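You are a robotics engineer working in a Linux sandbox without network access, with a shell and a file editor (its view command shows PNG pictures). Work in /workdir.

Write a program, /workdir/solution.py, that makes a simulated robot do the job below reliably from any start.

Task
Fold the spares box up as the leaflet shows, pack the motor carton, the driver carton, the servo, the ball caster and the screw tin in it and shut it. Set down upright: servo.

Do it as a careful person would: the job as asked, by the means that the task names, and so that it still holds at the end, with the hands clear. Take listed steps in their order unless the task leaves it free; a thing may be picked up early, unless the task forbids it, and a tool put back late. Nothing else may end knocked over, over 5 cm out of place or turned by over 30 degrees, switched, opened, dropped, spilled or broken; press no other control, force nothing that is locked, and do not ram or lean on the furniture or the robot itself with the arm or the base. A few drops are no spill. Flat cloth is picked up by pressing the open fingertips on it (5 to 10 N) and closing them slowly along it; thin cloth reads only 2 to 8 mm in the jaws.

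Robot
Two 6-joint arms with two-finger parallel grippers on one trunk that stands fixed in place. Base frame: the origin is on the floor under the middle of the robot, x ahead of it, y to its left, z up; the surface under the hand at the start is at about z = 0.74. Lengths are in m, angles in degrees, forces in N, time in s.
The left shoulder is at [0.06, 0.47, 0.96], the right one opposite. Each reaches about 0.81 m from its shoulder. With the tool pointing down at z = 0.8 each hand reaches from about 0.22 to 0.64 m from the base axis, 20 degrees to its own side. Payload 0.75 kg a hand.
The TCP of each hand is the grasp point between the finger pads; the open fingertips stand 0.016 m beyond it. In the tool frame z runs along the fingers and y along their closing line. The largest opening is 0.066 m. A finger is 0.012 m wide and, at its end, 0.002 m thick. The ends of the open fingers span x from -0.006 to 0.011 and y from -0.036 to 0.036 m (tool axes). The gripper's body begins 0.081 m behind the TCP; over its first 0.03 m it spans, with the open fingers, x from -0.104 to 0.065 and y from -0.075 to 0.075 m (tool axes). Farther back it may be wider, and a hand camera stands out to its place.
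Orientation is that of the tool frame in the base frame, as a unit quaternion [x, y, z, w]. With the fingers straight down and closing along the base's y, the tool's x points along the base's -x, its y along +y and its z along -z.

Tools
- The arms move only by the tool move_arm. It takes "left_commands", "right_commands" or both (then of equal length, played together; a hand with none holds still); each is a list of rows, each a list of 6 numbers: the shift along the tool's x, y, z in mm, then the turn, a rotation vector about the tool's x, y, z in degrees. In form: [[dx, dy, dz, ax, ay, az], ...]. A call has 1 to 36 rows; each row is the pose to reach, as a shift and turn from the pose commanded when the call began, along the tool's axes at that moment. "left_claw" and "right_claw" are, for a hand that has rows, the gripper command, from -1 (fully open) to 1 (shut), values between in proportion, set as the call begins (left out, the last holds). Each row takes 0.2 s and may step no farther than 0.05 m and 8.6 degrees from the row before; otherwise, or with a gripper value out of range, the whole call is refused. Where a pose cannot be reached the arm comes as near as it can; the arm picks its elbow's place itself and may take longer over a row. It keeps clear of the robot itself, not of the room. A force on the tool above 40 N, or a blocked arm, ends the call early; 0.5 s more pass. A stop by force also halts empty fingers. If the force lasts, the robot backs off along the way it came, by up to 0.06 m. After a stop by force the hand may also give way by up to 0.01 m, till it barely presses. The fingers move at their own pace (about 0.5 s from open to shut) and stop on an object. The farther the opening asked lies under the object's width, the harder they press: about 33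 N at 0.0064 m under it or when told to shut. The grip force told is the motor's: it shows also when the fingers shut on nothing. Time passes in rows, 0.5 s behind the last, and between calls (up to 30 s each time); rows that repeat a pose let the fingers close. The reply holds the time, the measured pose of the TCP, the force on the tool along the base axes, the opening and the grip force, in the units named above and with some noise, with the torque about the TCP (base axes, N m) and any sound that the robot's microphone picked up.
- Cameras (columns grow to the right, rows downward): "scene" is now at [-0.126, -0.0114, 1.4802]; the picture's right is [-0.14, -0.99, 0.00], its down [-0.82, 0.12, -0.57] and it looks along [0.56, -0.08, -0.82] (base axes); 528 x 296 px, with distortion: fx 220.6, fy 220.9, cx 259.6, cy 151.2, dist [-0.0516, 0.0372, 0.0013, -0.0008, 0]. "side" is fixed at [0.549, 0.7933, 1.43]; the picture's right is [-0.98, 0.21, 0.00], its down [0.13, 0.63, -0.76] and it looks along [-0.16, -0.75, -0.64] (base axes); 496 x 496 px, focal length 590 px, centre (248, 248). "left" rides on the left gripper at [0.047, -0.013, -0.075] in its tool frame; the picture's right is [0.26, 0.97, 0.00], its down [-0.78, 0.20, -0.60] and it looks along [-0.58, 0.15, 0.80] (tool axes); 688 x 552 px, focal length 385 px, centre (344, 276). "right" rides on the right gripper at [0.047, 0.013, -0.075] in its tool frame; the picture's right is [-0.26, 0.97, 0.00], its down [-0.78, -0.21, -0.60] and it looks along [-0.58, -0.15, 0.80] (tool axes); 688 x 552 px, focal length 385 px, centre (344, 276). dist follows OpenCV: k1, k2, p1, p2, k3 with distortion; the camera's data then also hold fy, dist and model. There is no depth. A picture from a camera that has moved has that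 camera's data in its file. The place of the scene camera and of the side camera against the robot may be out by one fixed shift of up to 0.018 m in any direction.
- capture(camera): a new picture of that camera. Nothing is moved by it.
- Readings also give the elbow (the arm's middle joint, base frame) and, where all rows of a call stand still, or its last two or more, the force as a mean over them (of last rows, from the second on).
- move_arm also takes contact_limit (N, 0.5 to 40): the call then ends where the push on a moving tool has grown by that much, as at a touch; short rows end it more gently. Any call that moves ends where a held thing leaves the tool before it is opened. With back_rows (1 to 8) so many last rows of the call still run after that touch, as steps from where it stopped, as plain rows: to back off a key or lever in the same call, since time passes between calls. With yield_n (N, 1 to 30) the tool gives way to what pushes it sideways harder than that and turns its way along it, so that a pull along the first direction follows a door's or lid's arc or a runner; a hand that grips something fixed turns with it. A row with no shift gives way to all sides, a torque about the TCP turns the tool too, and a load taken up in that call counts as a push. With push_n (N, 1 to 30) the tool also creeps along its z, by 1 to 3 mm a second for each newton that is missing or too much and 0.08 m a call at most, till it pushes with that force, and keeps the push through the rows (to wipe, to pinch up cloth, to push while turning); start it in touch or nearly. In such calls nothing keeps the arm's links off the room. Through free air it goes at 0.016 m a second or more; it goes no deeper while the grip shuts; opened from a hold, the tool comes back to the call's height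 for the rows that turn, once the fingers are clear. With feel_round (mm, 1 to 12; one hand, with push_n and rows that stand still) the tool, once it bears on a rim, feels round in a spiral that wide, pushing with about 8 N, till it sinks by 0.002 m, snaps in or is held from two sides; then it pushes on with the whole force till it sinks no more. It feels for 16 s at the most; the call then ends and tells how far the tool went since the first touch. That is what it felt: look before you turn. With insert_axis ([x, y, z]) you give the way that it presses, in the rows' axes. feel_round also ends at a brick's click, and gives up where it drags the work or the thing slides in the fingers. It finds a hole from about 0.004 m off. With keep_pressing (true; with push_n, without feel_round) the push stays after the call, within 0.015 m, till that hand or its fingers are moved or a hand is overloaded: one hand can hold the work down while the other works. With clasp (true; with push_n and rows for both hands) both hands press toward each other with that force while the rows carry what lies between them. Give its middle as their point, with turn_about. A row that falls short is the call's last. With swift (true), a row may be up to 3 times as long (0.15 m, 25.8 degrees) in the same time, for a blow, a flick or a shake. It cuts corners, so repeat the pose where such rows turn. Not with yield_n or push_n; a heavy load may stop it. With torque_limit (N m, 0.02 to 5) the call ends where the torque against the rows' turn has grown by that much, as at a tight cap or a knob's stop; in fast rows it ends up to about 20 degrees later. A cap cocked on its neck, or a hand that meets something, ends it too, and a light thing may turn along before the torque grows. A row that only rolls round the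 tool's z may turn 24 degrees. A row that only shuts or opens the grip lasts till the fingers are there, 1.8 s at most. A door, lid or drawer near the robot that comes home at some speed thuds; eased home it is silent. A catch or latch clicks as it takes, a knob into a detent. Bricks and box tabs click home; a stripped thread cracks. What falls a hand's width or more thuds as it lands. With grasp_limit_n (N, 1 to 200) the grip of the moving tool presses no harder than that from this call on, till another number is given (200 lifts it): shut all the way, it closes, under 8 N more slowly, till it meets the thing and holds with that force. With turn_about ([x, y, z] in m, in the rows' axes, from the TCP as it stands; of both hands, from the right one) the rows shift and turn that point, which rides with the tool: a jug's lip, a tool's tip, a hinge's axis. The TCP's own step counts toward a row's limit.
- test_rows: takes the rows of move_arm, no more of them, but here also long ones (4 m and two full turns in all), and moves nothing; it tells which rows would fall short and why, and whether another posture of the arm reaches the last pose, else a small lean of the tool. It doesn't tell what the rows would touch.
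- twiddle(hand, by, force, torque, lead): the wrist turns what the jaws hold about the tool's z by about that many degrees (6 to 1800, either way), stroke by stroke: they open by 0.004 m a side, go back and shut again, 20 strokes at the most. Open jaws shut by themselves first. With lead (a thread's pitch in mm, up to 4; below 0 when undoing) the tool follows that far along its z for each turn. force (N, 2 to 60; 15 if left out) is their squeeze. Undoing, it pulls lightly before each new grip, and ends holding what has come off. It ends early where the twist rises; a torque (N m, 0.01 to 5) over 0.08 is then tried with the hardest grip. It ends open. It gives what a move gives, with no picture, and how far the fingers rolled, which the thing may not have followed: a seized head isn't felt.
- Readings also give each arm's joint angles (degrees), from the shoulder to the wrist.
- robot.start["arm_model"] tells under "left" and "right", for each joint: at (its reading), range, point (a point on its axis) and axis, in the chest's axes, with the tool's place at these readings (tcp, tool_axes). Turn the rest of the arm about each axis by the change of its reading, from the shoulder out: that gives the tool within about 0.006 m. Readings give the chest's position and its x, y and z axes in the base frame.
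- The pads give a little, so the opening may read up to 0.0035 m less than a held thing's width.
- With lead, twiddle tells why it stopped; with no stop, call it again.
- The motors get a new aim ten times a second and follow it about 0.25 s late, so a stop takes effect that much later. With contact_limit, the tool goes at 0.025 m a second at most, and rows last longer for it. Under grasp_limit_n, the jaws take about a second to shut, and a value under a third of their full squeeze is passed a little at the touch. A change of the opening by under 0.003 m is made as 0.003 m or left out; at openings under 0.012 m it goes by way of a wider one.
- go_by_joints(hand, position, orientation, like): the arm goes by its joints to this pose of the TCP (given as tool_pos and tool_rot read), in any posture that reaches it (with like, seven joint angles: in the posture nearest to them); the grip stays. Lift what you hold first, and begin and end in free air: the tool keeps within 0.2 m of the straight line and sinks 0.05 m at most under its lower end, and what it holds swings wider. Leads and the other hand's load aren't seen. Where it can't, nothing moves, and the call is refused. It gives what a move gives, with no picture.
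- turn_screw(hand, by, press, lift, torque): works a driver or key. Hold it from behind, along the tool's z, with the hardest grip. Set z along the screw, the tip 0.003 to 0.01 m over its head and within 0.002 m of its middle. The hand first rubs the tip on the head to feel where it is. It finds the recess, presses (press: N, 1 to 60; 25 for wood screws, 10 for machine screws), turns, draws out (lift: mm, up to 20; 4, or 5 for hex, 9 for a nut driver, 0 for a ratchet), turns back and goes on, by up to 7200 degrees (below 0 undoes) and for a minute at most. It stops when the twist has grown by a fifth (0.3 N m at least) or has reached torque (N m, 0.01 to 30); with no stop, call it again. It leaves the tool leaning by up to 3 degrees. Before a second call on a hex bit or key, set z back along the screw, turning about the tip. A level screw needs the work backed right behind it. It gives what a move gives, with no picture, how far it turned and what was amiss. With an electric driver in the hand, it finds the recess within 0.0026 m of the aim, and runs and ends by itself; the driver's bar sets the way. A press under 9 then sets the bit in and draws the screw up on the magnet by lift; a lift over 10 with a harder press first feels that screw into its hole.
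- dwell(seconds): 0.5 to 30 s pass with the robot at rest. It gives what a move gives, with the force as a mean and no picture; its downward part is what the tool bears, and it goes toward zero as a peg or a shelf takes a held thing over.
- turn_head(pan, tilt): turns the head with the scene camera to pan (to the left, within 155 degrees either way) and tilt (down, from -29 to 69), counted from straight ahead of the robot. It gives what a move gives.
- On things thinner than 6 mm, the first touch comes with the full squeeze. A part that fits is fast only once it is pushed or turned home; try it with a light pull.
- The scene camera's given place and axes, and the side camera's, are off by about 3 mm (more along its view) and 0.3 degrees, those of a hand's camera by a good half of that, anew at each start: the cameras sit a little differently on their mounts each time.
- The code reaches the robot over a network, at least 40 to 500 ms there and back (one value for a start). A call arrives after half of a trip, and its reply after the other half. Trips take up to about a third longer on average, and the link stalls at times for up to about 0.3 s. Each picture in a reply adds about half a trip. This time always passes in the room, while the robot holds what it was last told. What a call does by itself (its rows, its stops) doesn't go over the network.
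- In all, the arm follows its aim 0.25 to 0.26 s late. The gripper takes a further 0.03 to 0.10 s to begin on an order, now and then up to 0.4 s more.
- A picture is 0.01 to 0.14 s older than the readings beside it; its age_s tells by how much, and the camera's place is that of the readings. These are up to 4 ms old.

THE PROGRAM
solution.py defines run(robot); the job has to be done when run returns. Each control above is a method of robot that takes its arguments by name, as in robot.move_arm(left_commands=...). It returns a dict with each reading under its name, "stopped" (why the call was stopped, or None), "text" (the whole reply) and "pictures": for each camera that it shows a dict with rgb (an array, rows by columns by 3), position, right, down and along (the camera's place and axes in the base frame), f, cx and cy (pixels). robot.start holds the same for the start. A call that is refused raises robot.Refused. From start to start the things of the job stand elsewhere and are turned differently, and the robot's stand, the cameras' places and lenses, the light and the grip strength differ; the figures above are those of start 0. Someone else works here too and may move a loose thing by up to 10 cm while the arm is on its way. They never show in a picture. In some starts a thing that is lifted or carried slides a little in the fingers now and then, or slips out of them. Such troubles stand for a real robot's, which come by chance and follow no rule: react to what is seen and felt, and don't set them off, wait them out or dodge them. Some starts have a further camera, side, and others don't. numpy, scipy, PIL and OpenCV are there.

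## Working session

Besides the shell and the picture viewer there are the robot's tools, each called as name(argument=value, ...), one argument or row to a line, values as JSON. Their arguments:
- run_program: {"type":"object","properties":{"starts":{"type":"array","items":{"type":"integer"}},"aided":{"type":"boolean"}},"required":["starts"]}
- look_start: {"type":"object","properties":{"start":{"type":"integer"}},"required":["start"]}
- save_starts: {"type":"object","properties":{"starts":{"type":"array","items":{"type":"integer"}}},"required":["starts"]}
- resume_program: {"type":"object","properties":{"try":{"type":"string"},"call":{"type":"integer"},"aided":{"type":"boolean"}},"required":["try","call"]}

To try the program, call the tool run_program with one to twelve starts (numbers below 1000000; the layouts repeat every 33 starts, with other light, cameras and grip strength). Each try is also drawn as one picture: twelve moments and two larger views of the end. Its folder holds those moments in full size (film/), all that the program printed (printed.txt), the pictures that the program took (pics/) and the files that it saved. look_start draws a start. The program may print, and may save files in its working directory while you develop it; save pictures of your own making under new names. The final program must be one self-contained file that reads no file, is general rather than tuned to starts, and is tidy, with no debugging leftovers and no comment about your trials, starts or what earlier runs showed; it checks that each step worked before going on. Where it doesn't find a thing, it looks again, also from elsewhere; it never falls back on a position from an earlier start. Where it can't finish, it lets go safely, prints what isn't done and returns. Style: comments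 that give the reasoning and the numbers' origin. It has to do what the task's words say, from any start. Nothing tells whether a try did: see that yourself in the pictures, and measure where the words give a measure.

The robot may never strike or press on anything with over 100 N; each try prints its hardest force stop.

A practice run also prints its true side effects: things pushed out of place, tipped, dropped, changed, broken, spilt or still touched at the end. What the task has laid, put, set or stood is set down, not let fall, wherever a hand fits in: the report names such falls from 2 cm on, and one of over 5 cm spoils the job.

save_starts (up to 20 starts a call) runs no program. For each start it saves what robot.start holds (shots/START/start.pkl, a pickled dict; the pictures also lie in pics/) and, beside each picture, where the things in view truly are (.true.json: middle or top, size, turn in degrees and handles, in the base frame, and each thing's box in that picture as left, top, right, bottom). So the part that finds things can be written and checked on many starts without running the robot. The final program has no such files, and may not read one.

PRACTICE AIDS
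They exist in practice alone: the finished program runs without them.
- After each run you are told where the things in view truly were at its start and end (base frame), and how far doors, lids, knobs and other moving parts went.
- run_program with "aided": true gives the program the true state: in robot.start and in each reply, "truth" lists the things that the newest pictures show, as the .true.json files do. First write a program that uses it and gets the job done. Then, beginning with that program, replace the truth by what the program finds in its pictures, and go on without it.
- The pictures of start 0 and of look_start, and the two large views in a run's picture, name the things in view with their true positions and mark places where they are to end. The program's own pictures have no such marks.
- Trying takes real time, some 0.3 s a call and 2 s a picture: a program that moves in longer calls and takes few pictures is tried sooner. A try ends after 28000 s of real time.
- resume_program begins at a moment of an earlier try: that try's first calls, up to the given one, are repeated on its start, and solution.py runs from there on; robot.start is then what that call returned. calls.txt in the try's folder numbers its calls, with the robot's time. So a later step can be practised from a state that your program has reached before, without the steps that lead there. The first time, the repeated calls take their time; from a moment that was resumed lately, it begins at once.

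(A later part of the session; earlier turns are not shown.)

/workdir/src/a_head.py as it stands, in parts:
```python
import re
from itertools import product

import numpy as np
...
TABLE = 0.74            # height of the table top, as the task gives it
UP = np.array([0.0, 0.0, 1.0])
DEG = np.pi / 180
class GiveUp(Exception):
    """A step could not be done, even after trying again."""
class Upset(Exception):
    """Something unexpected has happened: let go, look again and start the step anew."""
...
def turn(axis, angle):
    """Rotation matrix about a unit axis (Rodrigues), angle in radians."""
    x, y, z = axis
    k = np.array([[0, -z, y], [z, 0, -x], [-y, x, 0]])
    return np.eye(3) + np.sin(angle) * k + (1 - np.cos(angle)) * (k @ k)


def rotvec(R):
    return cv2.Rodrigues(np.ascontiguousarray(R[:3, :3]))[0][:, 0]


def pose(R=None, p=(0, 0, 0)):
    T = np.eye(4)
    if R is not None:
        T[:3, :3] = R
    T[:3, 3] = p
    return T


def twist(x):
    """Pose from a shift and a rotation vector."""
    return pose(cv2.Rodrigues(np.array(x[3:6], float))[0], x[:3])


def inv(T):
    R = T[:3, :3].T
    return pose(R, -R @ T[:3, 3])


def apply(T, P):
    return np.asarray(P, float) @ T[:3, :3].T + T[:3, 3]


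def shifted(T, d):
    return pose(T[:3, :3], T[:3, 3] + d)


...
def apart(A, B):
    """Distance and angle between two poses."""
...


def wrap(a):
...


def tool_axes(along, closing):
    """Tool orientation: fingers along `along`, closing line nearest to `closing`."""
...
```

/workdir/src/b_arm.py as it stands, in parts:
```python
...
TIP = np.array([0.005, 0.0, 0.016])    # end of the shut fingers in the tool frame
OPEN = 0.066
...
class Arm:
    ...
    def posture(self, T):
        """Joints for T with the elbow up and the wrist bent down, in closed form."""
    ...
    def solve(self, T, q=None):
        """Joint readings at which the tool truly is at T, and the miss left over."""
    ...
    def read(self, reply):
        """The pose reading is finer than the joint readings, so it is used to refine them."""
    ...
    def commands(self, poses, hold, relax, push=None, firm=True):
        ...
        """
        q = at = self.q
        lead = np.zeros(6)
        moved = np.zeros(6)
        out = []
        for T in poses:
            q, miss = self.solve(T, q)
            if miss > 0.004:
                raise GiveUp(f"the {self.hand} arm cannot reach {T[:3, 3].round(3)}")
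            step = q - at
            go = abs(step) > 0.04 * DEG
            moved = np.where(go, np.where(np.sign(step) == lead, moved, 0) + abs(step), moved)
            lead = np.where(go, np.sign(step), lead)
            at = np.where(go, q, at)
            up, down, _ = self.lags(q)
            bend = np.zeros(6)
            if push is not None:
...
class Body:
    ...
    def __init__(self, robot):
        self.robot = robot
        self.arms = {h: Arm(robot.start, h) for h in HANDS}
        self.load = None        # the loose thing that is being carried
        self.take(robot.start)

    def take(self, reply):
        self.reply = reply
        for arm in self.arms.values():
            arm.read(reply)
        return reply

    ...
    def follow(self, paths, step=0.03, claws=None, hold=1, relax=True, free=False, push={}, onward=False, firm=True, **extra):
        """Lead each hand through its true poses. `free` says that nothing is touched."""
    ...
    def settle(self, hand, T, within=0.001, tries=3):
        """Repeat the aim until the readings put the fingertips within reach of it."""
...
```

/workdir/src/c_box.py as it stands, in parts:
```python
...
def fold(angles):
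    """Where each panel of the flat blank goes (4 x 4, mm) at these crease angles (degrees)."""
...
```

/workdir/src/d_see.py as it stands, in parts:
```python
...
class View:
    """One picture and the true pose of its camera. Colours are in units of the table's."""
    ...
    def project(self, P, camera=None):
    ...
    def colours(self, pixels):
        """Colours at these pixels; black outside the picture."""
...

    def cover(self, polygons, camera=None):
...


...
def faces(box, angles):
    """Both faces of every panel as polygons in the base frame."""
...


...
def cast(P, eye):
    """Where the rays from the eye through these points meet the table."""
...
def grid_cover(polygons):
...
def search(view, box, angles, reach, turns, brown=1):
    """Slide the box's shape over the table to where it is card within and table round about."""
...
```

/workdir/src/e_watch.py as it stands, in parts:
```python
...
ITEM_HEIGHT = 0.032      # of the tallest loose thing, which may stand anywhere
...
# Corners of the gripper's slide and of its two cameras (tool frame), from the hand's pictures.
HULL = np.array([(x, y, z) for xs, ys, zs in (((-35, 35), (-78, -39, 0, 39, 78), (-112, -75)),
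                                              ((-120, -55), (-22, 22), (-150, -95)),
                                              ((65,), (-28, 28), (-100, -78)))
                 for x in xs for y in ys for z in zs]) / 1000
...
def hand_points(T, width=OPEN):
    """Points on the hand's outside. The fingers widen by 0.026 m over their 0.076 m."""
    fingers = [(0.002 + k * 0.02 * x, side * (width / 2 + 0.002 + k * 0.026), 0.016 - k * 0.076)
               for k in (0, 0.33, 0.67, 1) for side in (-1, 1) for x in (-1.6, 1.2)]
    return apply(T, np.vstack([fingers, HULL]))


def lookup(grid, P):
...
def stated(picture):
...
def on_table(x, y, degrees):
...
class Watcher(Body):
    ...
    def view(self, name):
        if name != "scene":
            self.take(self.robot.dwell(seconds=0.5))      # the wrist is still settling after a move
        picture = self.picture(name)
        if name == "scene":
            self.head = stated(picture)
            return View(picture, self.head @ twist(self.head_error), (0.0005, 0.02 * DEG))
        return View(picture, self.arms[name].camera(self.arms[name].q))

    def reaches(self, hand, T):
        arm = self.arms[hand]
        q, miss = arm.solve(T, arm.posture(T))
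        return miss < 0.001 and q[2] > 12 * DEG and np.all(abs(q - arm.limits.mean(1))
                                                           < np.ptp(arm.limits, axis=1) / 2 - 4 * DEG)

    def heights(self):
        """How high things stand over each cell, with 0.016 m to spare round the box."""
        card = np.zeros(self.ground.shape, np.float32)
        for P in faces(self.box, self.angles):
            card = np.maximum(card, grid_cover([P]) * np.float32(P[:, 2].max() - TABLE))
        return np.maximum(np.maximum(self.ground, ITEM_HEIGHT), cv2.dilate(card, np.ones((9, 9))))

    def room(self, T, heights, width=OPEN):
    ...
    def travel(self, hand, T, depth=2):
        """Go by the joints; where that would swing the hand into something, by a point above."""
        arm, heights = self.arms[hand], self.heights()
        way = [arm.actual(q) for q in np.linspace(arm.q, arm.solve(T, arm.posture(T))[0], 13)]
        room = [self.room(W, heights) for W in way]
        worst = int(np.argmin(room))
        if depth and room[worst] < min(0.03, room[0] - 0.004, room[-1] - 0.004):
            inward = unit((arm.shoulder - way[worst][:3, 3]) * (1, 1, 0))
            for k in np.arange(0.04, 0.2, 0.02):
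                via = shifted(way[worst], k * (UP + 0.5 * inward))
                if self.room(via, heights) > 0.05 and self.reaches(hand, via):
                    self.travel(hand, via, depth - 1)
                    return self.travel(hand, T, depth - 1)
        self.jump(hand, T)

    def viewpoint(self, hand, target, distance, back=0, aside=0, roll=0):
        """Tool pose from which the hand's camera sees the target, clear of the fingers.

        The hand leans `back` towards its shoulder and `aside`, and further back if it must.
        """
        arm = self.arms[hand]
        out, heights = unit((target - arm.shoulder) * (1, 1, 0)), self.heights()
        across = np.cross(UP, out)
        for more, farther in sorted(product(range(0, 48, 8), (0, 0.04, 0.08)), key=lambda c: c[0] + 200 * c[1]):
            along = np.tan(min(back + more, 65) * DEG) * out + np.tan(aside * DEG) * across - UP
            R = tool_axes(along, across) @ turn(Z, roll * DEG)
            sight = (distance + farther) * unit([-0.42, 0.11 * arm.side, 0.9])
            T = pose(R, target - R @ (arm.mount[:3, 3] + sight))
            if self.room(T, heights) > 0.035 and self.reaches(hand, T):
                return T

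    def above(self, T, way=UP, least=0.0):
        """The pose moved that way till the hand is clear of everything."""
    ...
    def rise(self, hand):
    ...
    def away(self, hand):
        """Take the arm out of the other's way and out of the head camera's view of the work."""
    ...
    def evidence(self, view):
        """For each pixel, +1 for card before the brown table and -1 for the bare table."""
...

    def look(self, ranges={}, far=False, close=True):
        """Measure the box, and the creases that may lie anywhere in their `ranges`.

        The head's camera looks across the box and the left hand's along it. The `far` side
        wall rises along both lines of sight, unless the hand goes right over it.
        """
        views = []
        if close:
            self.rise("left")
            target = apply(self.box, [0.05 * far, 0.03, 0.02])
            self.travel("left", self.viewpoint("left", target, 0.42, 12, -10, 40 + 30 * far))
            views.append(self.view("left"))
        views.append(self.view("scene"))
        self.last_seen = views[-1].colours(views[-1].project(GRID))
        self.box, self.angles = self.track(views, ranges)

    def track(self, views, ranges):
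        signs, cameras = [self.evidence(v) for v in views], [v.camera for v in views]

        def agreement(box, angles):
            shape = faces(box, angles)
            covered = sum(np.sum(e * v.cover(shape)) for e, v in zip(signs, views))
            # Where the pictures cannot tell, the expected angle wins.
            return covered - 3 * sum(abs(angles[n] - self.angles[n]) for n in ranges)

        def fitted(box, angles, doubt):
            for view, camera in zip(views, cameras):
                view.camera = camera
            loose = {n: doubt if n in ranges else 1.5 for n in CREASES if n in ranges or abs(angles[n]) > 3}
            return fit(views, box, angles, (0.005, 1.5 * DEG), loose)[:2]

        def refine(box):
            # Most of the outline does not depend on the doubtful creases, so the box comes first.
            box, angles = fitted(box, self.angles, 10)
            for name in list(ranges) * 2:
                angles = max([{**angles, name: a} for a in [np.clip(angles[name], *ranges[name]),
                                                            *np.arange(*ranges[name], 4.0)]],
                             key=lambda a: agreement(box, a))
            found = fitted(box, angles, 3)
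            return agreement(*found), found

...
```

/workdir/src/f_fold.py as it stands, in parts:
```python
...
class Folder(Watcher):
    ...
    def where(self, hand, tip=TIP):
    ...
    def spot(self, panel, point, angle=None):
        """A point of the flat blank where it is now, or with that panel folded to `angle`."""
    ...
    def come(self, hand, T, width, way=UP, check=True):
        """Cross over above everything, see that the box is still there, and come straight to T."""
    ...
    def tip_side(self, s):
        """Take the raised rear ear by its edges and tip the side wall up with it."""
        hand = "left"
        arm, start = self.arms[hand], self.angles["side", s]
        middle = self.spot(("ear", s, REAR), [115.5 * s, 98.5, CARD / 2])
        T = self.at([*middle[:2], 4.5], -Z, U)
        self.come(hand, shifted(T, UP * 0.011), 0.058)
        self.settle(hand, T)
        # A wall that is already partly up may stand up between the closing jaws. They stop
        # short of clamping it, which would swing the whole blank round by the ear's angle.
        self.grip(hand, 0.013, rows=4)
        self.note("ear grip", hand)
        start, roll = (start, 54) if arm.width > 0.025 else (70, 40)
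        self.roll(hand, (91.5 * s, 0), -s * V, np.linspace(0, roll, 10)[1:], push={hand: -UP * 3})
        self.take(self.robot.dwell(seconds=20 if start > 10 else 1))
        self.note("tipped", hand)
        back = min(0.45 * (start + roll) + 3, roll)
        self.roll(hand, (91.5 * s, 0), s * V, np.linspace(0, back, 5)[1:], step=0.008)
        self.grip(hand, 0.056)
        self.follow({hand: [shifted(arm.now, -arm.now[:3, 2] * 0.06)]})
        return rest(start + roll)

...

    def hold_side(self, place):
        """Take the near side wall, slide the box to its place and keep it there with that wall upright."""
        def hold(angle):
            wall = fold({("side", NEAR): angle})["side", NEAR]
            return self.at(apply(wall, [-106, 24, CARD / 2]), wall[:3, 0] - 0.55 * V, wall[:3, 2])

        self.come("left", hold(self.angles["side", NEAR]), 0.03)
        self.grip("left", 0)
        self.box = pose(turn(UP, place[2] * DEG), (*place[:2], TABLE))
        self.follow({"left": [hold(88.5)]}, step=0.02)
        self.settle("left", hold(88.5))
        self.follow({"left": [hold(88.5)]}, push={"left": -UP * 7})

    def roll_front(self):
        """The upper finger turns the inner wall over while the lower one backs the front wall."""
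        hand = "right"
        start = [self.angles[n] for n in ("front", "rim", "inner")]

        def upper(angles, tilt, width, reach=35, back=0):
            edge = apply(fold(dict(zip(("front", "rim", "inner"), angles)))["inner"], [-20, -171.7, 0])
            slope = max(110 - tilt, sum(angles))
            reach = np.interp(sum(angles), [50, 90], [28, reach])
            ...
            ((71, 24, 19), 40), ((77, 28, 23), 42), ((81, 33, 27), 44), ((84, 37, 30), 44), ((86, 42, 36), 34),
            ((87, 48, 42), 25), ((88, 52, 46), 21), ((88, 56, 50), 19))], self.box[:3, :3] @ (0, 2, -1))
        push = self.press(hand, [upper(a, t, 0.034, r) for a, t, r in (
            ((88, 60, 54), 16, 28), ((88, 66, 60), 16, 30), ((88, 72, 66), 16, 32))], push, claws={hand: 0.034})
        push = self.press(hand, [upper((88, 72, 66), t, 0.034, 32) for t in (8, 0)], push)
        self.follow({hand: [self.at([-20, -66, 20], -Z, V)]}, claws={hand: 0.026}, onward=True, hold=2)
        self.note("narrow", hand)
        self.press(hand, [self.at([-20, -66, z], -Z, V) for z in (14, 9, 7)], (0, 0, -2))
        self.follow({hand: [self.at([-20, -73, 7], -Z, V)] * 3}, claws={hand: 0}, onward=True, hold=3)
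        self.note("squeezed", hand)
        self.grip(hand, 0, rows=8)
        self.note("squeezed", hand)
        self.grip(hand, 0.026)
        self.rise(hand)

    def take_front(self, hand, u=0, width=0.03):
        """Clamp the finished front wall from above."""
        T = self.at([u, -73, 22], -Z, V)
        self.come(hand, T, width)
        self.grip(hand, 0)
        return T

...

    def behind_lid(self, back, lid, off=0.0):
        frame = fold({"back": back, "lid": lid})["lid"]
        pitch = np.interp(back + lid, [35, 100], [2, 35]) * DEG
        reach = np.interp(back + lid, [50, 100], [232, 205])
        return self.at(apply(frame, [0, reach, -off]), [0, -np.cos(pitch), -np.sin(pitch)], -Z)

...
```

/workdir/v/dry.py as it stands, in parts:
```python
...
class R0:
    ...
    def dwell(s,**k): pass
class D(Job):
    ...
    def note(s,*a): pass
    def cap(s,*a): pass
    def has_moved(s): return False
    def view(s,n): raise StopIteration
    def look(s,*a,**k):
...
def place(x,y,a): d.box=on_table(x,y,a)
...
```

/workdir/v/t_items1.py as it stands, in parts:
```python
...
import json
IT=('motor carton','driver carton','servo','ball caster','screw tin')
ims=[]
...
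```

```bash
cd /workdir && python3 - <<'EOF'
s=open('src/e_watch.py').read()
a=s.index("    def look(self");
s=s[:a]+'''    def look(self, ranges={}, far=False, close=True):
        """Measure the box, and the creases that may lie anywhere in their `ranges`.

        The head's camera looks across the box and the left hand's along it. The `far` side
        wall rises along both lines of sight, unless the hand goes right over it.
        """
        views = []
        if close:
            self.rise("left")
            target = apply(self.box, [0.05 * far, 0.03, 0.02])
            self.travel("left", self.viewpoint("left", target, 0.42, 12, -10, 40 + 30 * far))
            views.append(self.view("left"))
        views.append(self.view("scene"))
        box, angles = self.track(views, ranges)
        shape = self.evidence(views[-1])[views[-1].cover(faces(box, angles)) > 0]
        if np.mean(shape < -0.5) > 0.15 or np.mean(shape > 0.5) < 0.15:
            raise Upset("the box does not look as it should")
        self.box, self.angles = box, angles
        self.last_seen = views[-1].colours(views[-1].project(GRID))

    def track(self, views, ranges):
        signs, cameras = [self.evidence(v) for v in views], [v.camera for v in views]

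        def agreement(box, angles):
            shape = faces(box, angles)
            covered = sum(np.sum(e * v.cover(shape)) for e, v in zip(signs, views))
            # Where the pictures cannot tell, the expected angle wins.
            return covered - 3 * sum(abs(angles[n] - self.angles[n]) for n in ranges)

        def fitted(box, angles, doubt):
            for view, camera in zip(views, cameras):
                view.camera = camera
            loose = {n: doubt if n in ranges else 0.7 for n in CREASES if n in ranges or abs(angles[n]) > 3}
            return fit(views, box, angles, (0.005, 1.5 * DEG), loose)[:2]

        def refine(box):
            # Most of the outline does not depend on the doubtful creases, so the box comes first.
            box, angles = fitted(box, self.angles, 10)
            for name in list(ranges) * 2:
                angles = max([{**angles, name: a} for a in [np.clip(angles[name], *ranges[name]),
                                                            *np.arange(*ranges[name], 4.0)]],
                             key=lambda a: agreement(box, a))
            found = fitted(box, angles, 3)
            return agreement(*found), found

        score, best = refine(self.box)
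        slid = search(views[-1], self.box, best[1], 0.14, range(-36, 37, 3), self.brown)[1]
        gap, turned = apart(slid, best[0])
        if gap > 0.008 or turned > 3 * DEG:
            best = max((score, best), refine(slid), key=lambda found: found[0])[1]
        # A crease that was bent right over comes to rest more repeatably than it can be seen.
        angles = {n: best[1][n] if n in ranges and (a < 60 or abs(best[1][n] - a) > 10) else a
                  for n, a in self.angles.items()}
        return fitted(best[0], angles, 0.7)[0], angles

'''+s[s.index("    def has_moved"):]
s=s.replace('''        if name != "scene":
            self.take(self.robot.dwell(seconds=0.5))      # the wrist is still settling after a move
        picture = self.picture(name)
        if name == "scene":
            self.head = stated(picture)
            return View(picture, self.head @ twist(self.head_error), (0.0005, 0.02 * DEG))
        return View(picture, self.arms[name].camera(self.arms[name].q))
''','''        if name == "scene":
            picture = self.picture(name)
            self.head = stated(picture)
            return View(picture, self.head @ twist(self.head_error), (0.0005, 0.02 * DEG))
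        # Shut fingers would hide much; the wrist settles while they open.
        self.grip(name, OPEN, grasp_limit_n=200)
        arm = self.arms[name]
        view = View(self.picture(name), arm.camera(arm.q))
        fingers = hand_points(arm.now, arm.width)[:-len(HULL)].reshape(2, -1, 3)
        for finger in fingers:
            outline = cv2.convexHull(view.project(finger).round().astype(np.int32))
            cv2.fillConvexPoly(view.rgb, outline, (0.01,) * 3)
        return view
''')
s=s.replace('''    def reaches(self, hand, T):
        arm = self.arms[hand]
        q, miss = arm.solve(T, arm.posture(T))
        return miss < 0.001 and q[2] > 12 * DEG and np.all(abs(q - arm.limits.mean(1))
                                                           < np.ptp(arm.limits, axis=1) / 2 - 4 * DEG)
''','''    def reaches(self, hand, T, bent=14):
        """Whether T is well within reach, with the wrist `bent` enough to turn every way."""
        arm = self.arms[hand]
        q, miss = arm.solve(T, arm.posture(T))
        spare = np.ptp(arm.limits, axis=1) / 2 - abs(q - arm.limits.mean(1))
        return miss < 0.001 and q[2] > 12 * DEG and q[4] >= bent * DEG and spare.min() > 4 * DEG
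''')
s=s.replace("self.reaches(hand, via)","self.reaches(hand, via, 0)").replace("> 0.035 and self.reaches(hand, T):\n                return T\n","> 0.035 and self.reaches(hand, T, 0):\n                return T\n")
s=s.replace('''    fingers = [(0.002 + k * 0.02 * x, side * (width / 2 + 0.002 + k * 0.026), 0.016 - k * 0.076)
               for k in (0, 0.33, 0.67, 1) for side in (-1, 1) for x in (-1.6, 1.2)]
''','''    fingers = [(x + k * flare, side * (width / 2 + y * (0.002 + k * 0.026)), 0.016 - k * 0.076)
               for side in (-1, 1) for k in (0, 0.15, 0.3, 0.5, 0.75, 1)
               for x, flare in ((0, -0.034), (0.01, 0.018)) for y in (0, 1)]
''')
s=s.replace("((-35, 35), (-78, -39, 0, 39, 78), (-112, -75))","((-35, 0, 35), range(-78, 79, 26), (-112, -75))").replace("((-120, -55), (-22, 22), (-150, -95))","((-120, -88, -55), (-22, 0, 22), (-150, -95))")
open('src/e_watch.py','w').write(s)

s=open('src/b_arm.py').read()
s=s.replace('raise GiveUp(f"the {self.hand} arm cannot reach','raise Upset(f"the {self.hand} arm cannot reach')
s=s.replace("        self.take(robot.start)\n","        self.clicks = 0\n        self.take(robot.start)\n")
s=s.replace("        self.reply = reply\n","        self.reply = reply\n        self.clicks += sum(t.count(\"click\") for t in reply[\"text\"].splitlines() if t.startswith(\"heard\"))\n")
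open('src/b_arm.py','w').write(s)

s=open('src/f_fold.py').read()
s=s.replace('''        back = min(0.45 * (start + roll) + 3, roll)
''','''        # It is led back to where it rests; all the way if the wall has got between the jaws.
        back = min(0.45 * (start + roll) + 3, roll) if arm.width > 0.02 else roll
''')
a=s.index("    def hold_side");b=s.index("    def roll_front")
s=s[:a]+'''    def hold_side(self, place):
        """Take the near side wall and keep it upright, and the box down at its place."""
        wall = fold({("side", NEAR): 88.5})["side", NEAR]

        def hold(out=0):
            return self.at(apply(wall, [-106, 28, CARD / 2 - out]), wall[:3, 0] - 0.5 * V, wall[:3, 2])

        self.come("left", hold(4), 0.036)
        self.grip("left", 0)
        self.box = on_table(*place)
        self.follow({"left": [hold()]}, step=0.01)
        self.settle("left", hold())
        self.follow({"left": [hold()]}, push={"left": -UP * 7})

'''+s[b:]
a=s.index("        self.follow({hand: [self.at([-20, -73, 7], -Z, V)] * 3}");b=s.index("    def take_front")
s=s[:a]+'''        self.follow({hand: [self.at([-20, -73, 10], -Z, V)] * 3}, claws={hand: 0}, onward=True, hold=3)
        self.note("squeezed", hand)

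    def lock_tabs(self):
        """The squeezed wall has its tabs over the slots. Held lightly, its inner half is dragged
        down by the pad, which gives nothing to the outer half, and the tabs click in."""
        hand, clicks = "right", self.clicks
        for grip, push in ((3, 9), (4, 13), (6, 17)):
            self.grip(hand, 0.013)
            self.follow({hand: [self.at([-20, -73, 28], -Z, V)]}, step=0.01)
            self.grip(hand, 0, grasp_limit_n=200)
            self.grip(hand, 0, grasp_limit_n=grip)
            self.follow({hand: [self.at([-20, -73, 20], -Z, V)]}, push={hand: -UP * push}, step=0.003,
                        hold=2, onward=True)
            self.note("slid", hand)
            if self.clicks > clicks:
                break
        self.follow({hand: [self.arms[hand].now]}, claws={hand: 0.026}, grasp_limit_n=200, hold=3)
        self.follow({hand: [self.at([-20, -73, 62], -Z, V)]})
        self.follow({hand: [self.at([-20, -70, 56], -Z, V)]}, claws={hand: 0}, hold=3)
        for push in (8, 14):
            self.follow({hand: [self.at([-20, -70, 49], -Z, V)]}, push={hand: -UP * push}, step=0.004, hold=3)
        self.note("pressed", hand)
        self.rise(hand)
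        return self.clicks > clicks

'''+s[b:]
a=s.index("    def behind_lid")
open('src/f_fold.py','w').write(s)
EOF
cat > src/g_items.py <<'EOF'


# ---------------------------------------------------------------- the things to pack

def block(length, width, low, high):
    return np.array(list(product((-length / 2, length / 2), (-width / 2, width / 2), (low, high)))) / 1000


def drum(length, width, low, high):
    return np.array([(length / 2 * np.cos(a), width / 2 * np.sin(a), z)
                     for a in np.arange(0, 360, 20) * DEG for z in (low, high)]) / 1000


# Colour, whether the part that is gripped is round, its width (m), the convex parts (long side
# along x) and the place in the box (mm). The places leave room for the fingers between the
# columns and for the lid's flap in front; the rear ones come first, since the hand leans forward.
Thing = namedtuple("Thing", "colour round width parts slot")
THINGS = {
    "screw tin": Thing("red", True, 0.042, [drum(42, 42, 0, 20)], (-46, 40)),
    "ball caster": Thing("metal", True, 0.025, [drum(46, 27, 0, 2), drum(25, 25, 0, 18)], (6, 42)),
    "motor carton": Thing("green", False, 0.030, [block(70, 30, 0, 30)], (52, 10)),
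    "driver carton": Thing("blue", False, 0.042, [block(55, 42, 0, 18)], (-46, -18)),
    "servo": Thing("black", False, 0.020, [block(40, 20, 0, 27), block(54, 20, 18, 21)], (6, -18)),
}
GRIP = 20               # N: enough against sliding, and gentle with the cartons


def marks(c, colour):
    """+1 where these colours are the thing's, -1 where they are the ground's, else 0."""
    green, blue, light = np.log(c[..., 1] / c[..., 0]) - 0.25, np.log(c[..., 2] / c[..., 0]) - 0.47, c[..., 1]
    kinds = {"green": (green > 0.25) & (green - blue > 0.08), "blue": (blue > 0.35) & (blue - green > 0.15),
             "red": green < -0.6}
    plain = ~np.any(list(kinds.values()), 0) & (light > 0.03)
    grey = plain & (blue > -0.27)
    # Metal is told from card and bench by being brighter or darker than what is around it.
    level = np.log(light / (cv2.medianBlur(np.uint8(np.clip(light * 60, 1, 255)), 61) / 60))
    even = cv2.blur(np.float32(grey), (61, 61)) > 0.6
    kinds["black"] = grey & (light < 0.6)
    kinds["metal"] = grey & (light > 0.6) & ~(even & (abs(level) < 0.13))
    return np.where(kinds[colour], 1, np.where(plain & ~kinds["black"], -1, 0)).astype(np.float32)


def locate(view, name, near, reach, cell=0.001, allowed=None):
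    """Slide the thing's outline over the picture, within reach of a pose: best score (to 1) and pose."""
    thing, middle, m = THINGS[name], np.r_[near[:2, 3], TABLE], int(0.085 / cell)
    s = np.arange(-m - int(reach / cell), m + int(reach / cell) + 1) * cell
    P = middle + np.stack(np.meshgrid(s, s, [0], indexing="ij"), -1)[:, :, 0]
    seen, P = marks(view.colours(view.project(P)), thing.colour), P[m:-m, m:-m]
    barred = 0 if allowed is None else ~lookup(allowed, P.reshape(-1, 3)).reshape(P.shape[:2])
    found = []
    for a in range(0, 1 if thing.colour == "red" else 180, 3 if cell < 0.002 else 10):
        T, shape = pose(turn(UP, a * DEG), middle), np.zeros((2 * m + 1, 2 * m + 1), np.uint8)
        for part in thing.parts:
            Q = (cast(apply(T, part), view.camera[:3, 3]) - middle)[:, 1::-1] / cell + m
            cv2.fillConvexPoly(shape, cv2.convexHull(np.round(Q * 8).astype(np.int32)), 1, shift=3)
        ring = cv2.dilate(shape, np.ones((2 * int(0.0095 / cell) + 1,) * 2)) - shape
        score = cv2.matchTemplate(seen, np.float32(shape / shape.sum() - ring / ring.sum()) / 2, cv2.TM_CCORR) - barred
        at = np.unravel_index(score.argmax(), score.shape)
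        found.append((score[at], pose(T[:3, :3], P[at])))
    return max(found, key=lambda f: f[0])


def footprint(name, T, margin=0.0):
    size = np.ptp(np.vstack(THINGS[name].parts), axis=0) / 2 + margin
    if THINGS[name].round:
        return apply(T, drum(2000 * size[0], 2000 * size[0], 0, 0)[::2])
    return apply(T, np.array([(-1, -1), (0, -1), (1, -1), (1, 1), (0, 1), (-1, 1)]) @ np.diag(size)[:2])


def tall(name):
    return np.vstack(THINGS[name].parts)[:, 2].max()


def hold(name, back, flip, aside):
    """Tool pose against the thing: jaws across it, the hand leaning `back` along it and `aside`."""
    R = turn(U, aside * DEG) @ tool_axes([np.sin(back * DEG), 0, -np.cos(back * DEG)], flip * V)
    low = 0.007 + 0.004 * np.sin(back * DEG) + (THINGS[name].width / 2 + 0.01) * abs(np.sin(aside * DEG))
    middle = np.array([0, 0, 0.6 * tall(name)])       # the pads cross the thing about there
    return pose(R, middle + R[:, 2] * (middle[2] - low) / -R[2, 2] - R @ TIP)


class Packer(Folder):
    """Finds the loose things and moves them with the right hand. self.things holds their poses."""

    def __init__(self, robot):
        super().__init__(robot)
        self.things = {}

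    def find(self, name, view):
        """Find a thing in a wide view: near where it was, or at first anywhere on the table."""
        known = name in self.things
        allowed = (self.ground == 0) & (GRID[..., 0] > 0.24) & (GRID[..., 1] > self.seam - (0.2 if known else 0))
        if not known:
            allowed &= grid_cover(faces(self.box, self.angles)) == 0
        near = self.things.get(name, on_table(0.48, -0.12, 0))
        for reach in (0.02, 0.15, 0.3) if known else (0.3,):
            score, T = locate(view, name, near, reach, 0.003, allowed)
            score, T = locate(view, name, T, 0.012, 0.003, allowed)
            if score > 0.45:
                self.things[name] = T
                return True
        return False

    def find_all(self, names):
        """Look with the head, and for what it misses with the right hand from high above."""
        self.away("right")
        view = self.view("scene")
        missing = [n for n in names if not self.find(n, view)]
        for x, y in ((0.38, -0.12), (0.58, -0.16), (0.38, 0.06), (0.5, -0.3)):
            T = missing and self.viewpoint("right", np.array([x, y, TABLE]), 0.36)
            if isinstance(T, np.ndarray):
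                self.travel("right", T)
                close = self.view("right")
                missing = [n for n in missing if not self.find(n, close)]
        return missing

    def inspect(self, name, reach=0.04):
        """Measure a thing from close by."""
        self.rise("right")
        self.travel("right", self.viewpoint("right", self.things[name][:3, 3] + UP * 0.01, 0.22))
        score, T = locate(self.view("right"), name, self.things[name], reach)
        self.note("inspect %s %.2f" % (name, score))
        if score < 0.45:
            raise Upset(f"the {name} is not where it was")
        self.things[name] = T

    def clutter(self, but):
        """Heights of all that the fingers have to keep clear of when they take that thing."""
        heights = self.heights(0) + 0.02 * (~self.plain & (GRID[..., 1] < self.seam - 0.02))
        heights[grid_cover([footprint(but, self.things[but], 0.03)]) > 0] *= 0
        heights = np.maximum(heights, self.heights(0))
        for name, T in self.things.items():
            if name != but:
                heights = np.maximum(heights, grid_cover([footprint(name, T, 0.006)]) * (tall(name) + 0.006))
        return heights

    def handy(self, T):
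        return (hand_points(T)[-len(HULL):, 2].min() > TABLE + ITEM_HEIGHT + 0.008
                and all(self.reaches("right", shifted(T, UP * z)) for z in (0, 0.06)))

    def grasps(self, name, offs=((0, 0),)):
        """Ways to take the thing: cost, its pose once in the jaws, and how it is held.

        `offs` are by how much the jaws may be turned against it and lean aside (degrees).
        """
        thing, heights, found = THINGS[name], self.clutter(name), []
        for spin, (skew, aside) in product(range(0, 360, 30 if thing.round else 180), offs):
            T = self.things[name] @ pose(turn(UP, (spin + skew) * DEG))
            for back, flip in product(range(0, 57, 8), (1, -1)):
                G = hold(name, back, flip, aside)
                width = thing.width + 0.016 + 0.05 * abs(np.sin(skew * DEG))
                short = max(0, -self.room(T @ G, heights, min(width, OPEN)))
                if short < 0.012 and width < OPEN + 0.01 and self.handy(T @ G):
                    found.append((0.3 * back + 2 * abs(skew) + 3 * abs(aside) + 4000 * short, T, (back, flip, aside)))
        return sorted(found, key=lambda f: f[0])

    def route(self, name, start, goal, G):
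        """Poses of the thing on a low way to the goal, so that it would not fall far; or None."""
        arm, heights = self.arms["right"], self.heights()
        short = wrap(rotvec(inv(start) @ goal)[2])
        for via, spin in product((None, (0.46, -0.17), (0.52, -0.26)), (short, short - 2 * np.pi * np.sign(short))):
            stops = np.array([start[:2, 3], via or start[:2, 3], goal[:2, 3]])
            run = np.r_[0, np.cumsum(np.linalg.norm(np.diff(stops, axis=0), axis=1) + 1e-6)]
            way = [pose(turn(UP, s * spin) @ start[:3, :3], [*(np.interp(s * run[-1], run, c) for c in stops.T), TABLE])
                   for s in np.linspace(0, 1, 2 + int(max(run[-1] / 0.025, abs(spin) / (7 * DEG))))]
            lift = np.array([lookup(heights, footprint(name, T)).max() for T in way])
            if lift[2:-1].max(initial=0) > 0.07:
                continue
            lift = np.minimum(np.maximum.reduce([lift, np.r_[lift[1:], 0], np.r_[0, lift[:-1]]]), 0.048) + 0.01
            way = [shifted(T, UP * z) for T, z in zip(way, lift)]
            joints = np.array([arm.posture(T @ G) for T in way])
            if (abs(np.diff(joints, axis=0)).max() < 30 * DEG and min(self.room(T @ G, heights, 0.04) for T in way) > 0
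                    and all(self.reaches("right", T @ G) for T in way)):
                return [start, *way, goal]

    def plan(self, name, goals, offs=((0, 0),), most=56):
        """The best hold and way to one of the goals (cost, pose), leaning back by `most` at the most."""
        options = sorted([(cost + extra, T, how, goal) for cost, T, how in self.grasps(name, offs) if how[0] <= most
                          for extra, goal in goals], key=lambda o: o[0] + 3 * abs(rotvec(inv(o[1]) @ o[3])[2]))
        tried = {}
        for _, T, how, goal in options:
            G = hold(name, *how)
            if (id(goal), how) not in tried:
                tried[id(goal), how] = self.handy(goal @ G)
            way = tried[id(goal), how] and self.route(name, T, goal, G)
            if way:
                return G, way

    def shift(self, name, G, way):
        """Take the thing and carry it along the way."""
        hand, arm, thing, T = "right", self.arms["right"], THINGS[name], way[0] @ G
        self.rise(hand)
        self.travel(hand, self.above(T, least=0.06))
        score, seen = locate(self.view(hand), name, self.things[name], 0.02)
        self.note("before %s %.2f %.1f" % (name, score, 1000 * apart(seen, self.things[name])[0]))
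        if score < 0.3 or apart(seen, self.things[name])[0] > 0.012:
            raise Upset(f"the {name} has been moved")
        skew = 0 if thing.round else abs((inv(self.things[name]) @ way[0])[1, 0])
        self.follow({hand: [shifted(T, UP * 0.035)]}, claws={hand: thing.width + 0.02 + 0.05 * skew}, free=True)
        self.follow({hand: [T]}, step=0.01)
        if not self.settle(hand, T, 0.002, 2) and apart(arm.now, T)[0] > 0.006:
            raise Upset(f"the fingers do not get down beside the {name}")
        self.grip(hand, 0, rows=6, grasp_limit_n=GRIP)
        self.note("got", hand)
        if not -0.005 < arm.width - thing.width < 0.012:
            raise Upset(f"the {name} is not between the fingers")
        self.load, held = name, arm.width
        self.follow({hand: [W @ G for W in way[1:-1]]}, step=0.025, hold=0, relax=False)
        self.note("over", hand)
        if arm.width < held - 0.012:
            raise Upset(f"the {name} has slipped")
        self.follow({hand: [shifted(way[-1] @ G, UP * 0.012)]}, step=0.015, hold=0, relax=False, onward=True)
        self.follow({hand: [way[-1] @ G]}, step=0.004, onward=True)
        self.settle(hand, way[-1] @ G, 0.003, 1)
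        self.note("put", hand)
        self.load, self.things[name] = None, way[-1]
        self.grip(hand, max(arm.width, thing.width) + 0.009, grasp_limit_n=200)
        self.rise(hand)

    def in_the_way(self, name):
        """The blank and the hands that fold it sweep the table up to these bounds."""
        P = footprint(name, self.things[name])
        return np.any((P[:, 0] < 0.535) & (P[:, 1] > -0.112))

    def free_spots(self, name):
        """Bare places aside from the work, as (cost, pose), the long side towards the right shoulder."""
        x, y, shoulder = GRID[..., 0], GRID[..., 1], self.arms["right"].shoulder
        free = (self.plain | (grid_cover([footprint(name, self.things[name], 0.025)]) > 0) & (y > self.seam)) & (self.heights(0) == 0)
        free &= grid_cover([footprint(n, T) for n, T in self.things.items() if n != name] or [GRID[:1, 0]]) == 0
        space = cv2.distanceTransform(np.uint8(free), cv2.DIST_L2, 5) * CELL - np.ptp(np.vstack(THINGS[name].parts)[:, 0]) / 2
        out = np.hypot(x - shoulder[0], y - shoulder[1])
        cost = (1500 * np.clip(0.024 - space, 0, 1) + 150 * np.clip(out - 0.58, 0, 1) + 8 * (y < self.seam + 0.02) * (1 + 3 * (name == "ball caster"))
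                + 40 * np.linalg.norm(GRID - self.things[name][:3, 3], axis=2))
        cost[(space < 0.006) | (x < 0.27) | (x < 0.575) & (y > -0.15) | (y > -0.03) | (y < self.seam - 0.17) | (out > 0.7) | (out < 0.33)] = np.inf
        spots = []
        while len(spots) < 8 and np.isfinite(cost.min()):
            at = np.unravel_index(cost.argmin(), cost.shape)
            bearing = np.degrees(np.arctan2(y[at] - shoulder[1], x[at] - shoulder[0]))
            spots.append((cost[at], on_table(x[at], y[at], bearing)))
            cost[np.hypot(x - x[at], y - y[at]) < 0.03] = np.inf
        return spots

    def park(self, name):
        """Put the thing on a free spot. If no square grasp is in reach, a slanting one will do."""
        spots = self.free_spots(name)
        for offs in (((0, 0),), list(product((0, -12, 12, -24, 24), (0, -8, 8, -15, 15)))):
            plan = self.plan(name, spots, offs)
            if plan:
                return self.shift(name, *plan)
        raise Upset(f"there is no way to move the {name}")

    def slot(self, name):
        return self.box @ pose(turn(UP, 90 * DEG), np.r_[THINGS[name].slot, CARD] / 1000)

    def stow(self, name):
        """Put the thing in its place in the box; False if it first had to be set more handily."""
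        self.inspect(name)
        # The hand leans over the front wall, which leaves less room at the front places.
        plan = self.plan(name, [(0, self.slot(name))], most=min(25 + 0.35 * (THINGS[name].slot[1] + 18), 40))
        if plan:
            self.shift(name, *plan)
        else:
            self.park(name)
        return bool(plan)
EOF
python3 - <<'EOF'
s=open('/workdir/src/a_head.py').read()
s=s.replace("import re\n","import re\nfrom collections import namedtuple\n");open('/workdir/src/a_head.py','w').write(s)
s=open('/workdir/src/e_watch.py').read()
s=s.replace("def heights(self):","def heights(self, least=ITEM_HEIGHT):").replace("np.maximum(self.ground, ITEM_HEIGHT)","np.maximum(self.ground, least)")
open('/workdir/src/e_watch.py','w').write(s)
EOF
cat v/dry.py v/t_dry.py | cut -c1-200; python3 v/t_look.py 051_start25 | cut -c1-110 | tail -6
```

```text
import sys; sys.path.insert(0,'/workdir/v')
from chk import *
st=pickle.load(open('/workdir/shots/15/start.pkl','rb'))
class R0:
    start=st
    def dwell(s,**k): pass
class D(Job):
    def __init__(s):
        s.arms={h:Arm(st,h) for h in HANDS};s.angles={n:0 for n in CREASES};s.robot=R0();s.cl={};s.miss=0;s.leaf=0.545
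        s.ground=np.maximum(np.clip(1.9*(GRID[...,0]-0.54),0,0.3)*(GRID[...,1]>-0.05),PLATFORM);s.box=on_table(.39,.17,0)
        for h in HANDS: s.jump(h,pose(tool_axes([0.1,0,-1],V),[0.33,0.5*s.arms[h].side,1.02]))
    def take(s,r): pass
    def note(s,*a): pass
    def cap(s,*a): pass
    def has_moved(s): return False
    def view(s,n): raise StopIteration
    def look(s,*a,**k):
        try: Job.look(s,*a,**k)
        except StopIteration: pass
    def chk(s,hs):
        merge(s.cl,clearances(s.arms,{h:s.arms[h].q for h in HANDS},{h:s.arms[h].width for h in HANDS},s.box,s.angles,hs,s.leaf))
    def follow(s,paths,step=0.03,claws=None,onward=False,**k):
        for h,P in paths.items():
            a=s.arms[h]
            if claws and h in claws: a.width=claws[h]
            L=line(a.now,P,0.03,10*DEG)
            for i,T in enumerate(L):
                q0=a.q;a.q,m=a.solve(T,a.q);s.miss=max(s.miss,m)
                merge(s.cl,{h[0]+':jumpdeg':45-abs(a.q-q0).max()/DEG})
                if i%2==0 or i==len(L)-1: s.chk([h])
            a.goal=P[-1]
        return True
    def press(s,h,poses,push=(0,0,0),most=0,claws=None,**k): s.follow({h:poses},claws=claws);return push
    def settle(s,h,T,**k): s.follow({h:[T]})
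    def jump(s,h,T):
        a=s.arms[h];q0=a.q;q1,m=a.solve(T,a.posture(T));s.miss=max(s.miss,m);a.goal=T
        for q in np.linspace(q0,q1,6)[1:]:
            a.q=q;c=clearances(s.arms,{g:s.arms[g].q for g in HANDS},{g:s.arms[g].width for g in HANDS},s.box,s.angles,[h],s.leaf)
            merge(s.cl,{'J'+k:v for k,v in c.items() if 'deg' not in k})
    def grip(s,h,w,**k): s.arms[h].width=max(w,0.003) if w!=0.013 else 0.038
    def done(s,tag,skip=(),lim=15):
        t=brief({k:v for k,v in s.cl.items() if not any(k.endswith('-'+x) for x in tuple(skip)) and not k.endswith('fing-floor') and (k[0]=='J' or 'fing' not in k)},lim)
        print(' ',tag,'MISS %.0f'%(s.miss*1000) if s.miss>0.001 else '',t);s.cl={};s.miss=0
d=D()
def place(x,y,a): d.box=on_table(x,y,a)
def test(tag,ws={},**P):
    qs={};ms=''
    for h,T in P.items():
        a=d.arms[h];qs[h],m=a.solve(T,a.posture(T))
        if m>0.001: ms+=' MISS %s %.0f'%(h,m*1000)
    c=clearances(d.arms,qs,{h:ws.get(h,0) for h in P},d.box,d.angles,list(P))
    print(tag,ms,' '.join(h[0]+str(np.degrees(q).round().astype(int).tolist()) for h,q in qs.items()),'hands=%.0f'%c.get('hands',999),brief(c))
from dry import *
s=FAR
for P in ((.378,.15,3),(.386,.13,0),(.386,.17,0),(.37,.17,6)):
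    print(P);place(*P);d.angles=dict(FLAT);d.angles['side',NEAR]=80;d.look();d.cl={}
    d.pinch((115.5*s,73.5),V,52.7,-s*V);d.saw((('ear',s,REAR),20,0,1),far=s==FAR);d.done('pinch')
    for k in (24,42): d.tip_side(s);d.saw((('side',s),k,0,1),far=s==FAR);d.done('tip',('floor','back','lid'))
    d.crease_side(s);d.saw((('side',s),80,0,1),far=s==FAR);d.done('crease')
d.angles['ear',NEAR,REAR]=18;A=dict(d.angles)
for P in ((.36,.17,0),(.36,.17,8),(.36,.17,-8),(.345,.17,0),(.345,.17,8),(.36,.19,5)):
    print(P);place(*P);d.angles=dict(A);d.look();d.cl={}
    d.tuck_ears(FAR);d.done('far ears',lim=20)
A=dict(d.angles)
for P in ((.385,.17,0),(.385,.17,8),(.385,.17,-8),(.385,.19,0)):
    print(P);place(*P);d.angles=dict(A);d.look();d.cl={}
    d.tuck_ears(NEAR);d.done('near ears',lim=20)
    d.set_crease(FRONT,('ear',NEAR,REAR),55);d.angles['front']=19;d.look();d.done('set',lim=20)
    d.hold_side(FRONT_PLACE);d.done('hold',lim=20)
print(np.degrees(d.arms['left'].limits).T)
257 err(2.3 0.7 -0.4) nS=80>80/76 fS=80>80/78 fBE=13>8/8 t1.2
270 err(2.8 0.5 -0.1)  t1.0
297 err(3.3 0.6 0.0) fS=81>81/78 fFE=80>80/79 fBE=80>80/81 t1.5
311 err(4.4 1.1 -0.0) fS=84>84/78 t1.1
339 err(2.7 0.8 -0.6) nS=81>81/75 nFE=80>80/79 nBE=80>80/80 fS=83>83/78 t1.5
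353 err(2.2 0.6 -0.5) front=19>17/20 rim=2>9/-0 nS=75>75/78 nFE=80>80/83 nBE=80>80/84 fS=81>81/78 t1.3
```

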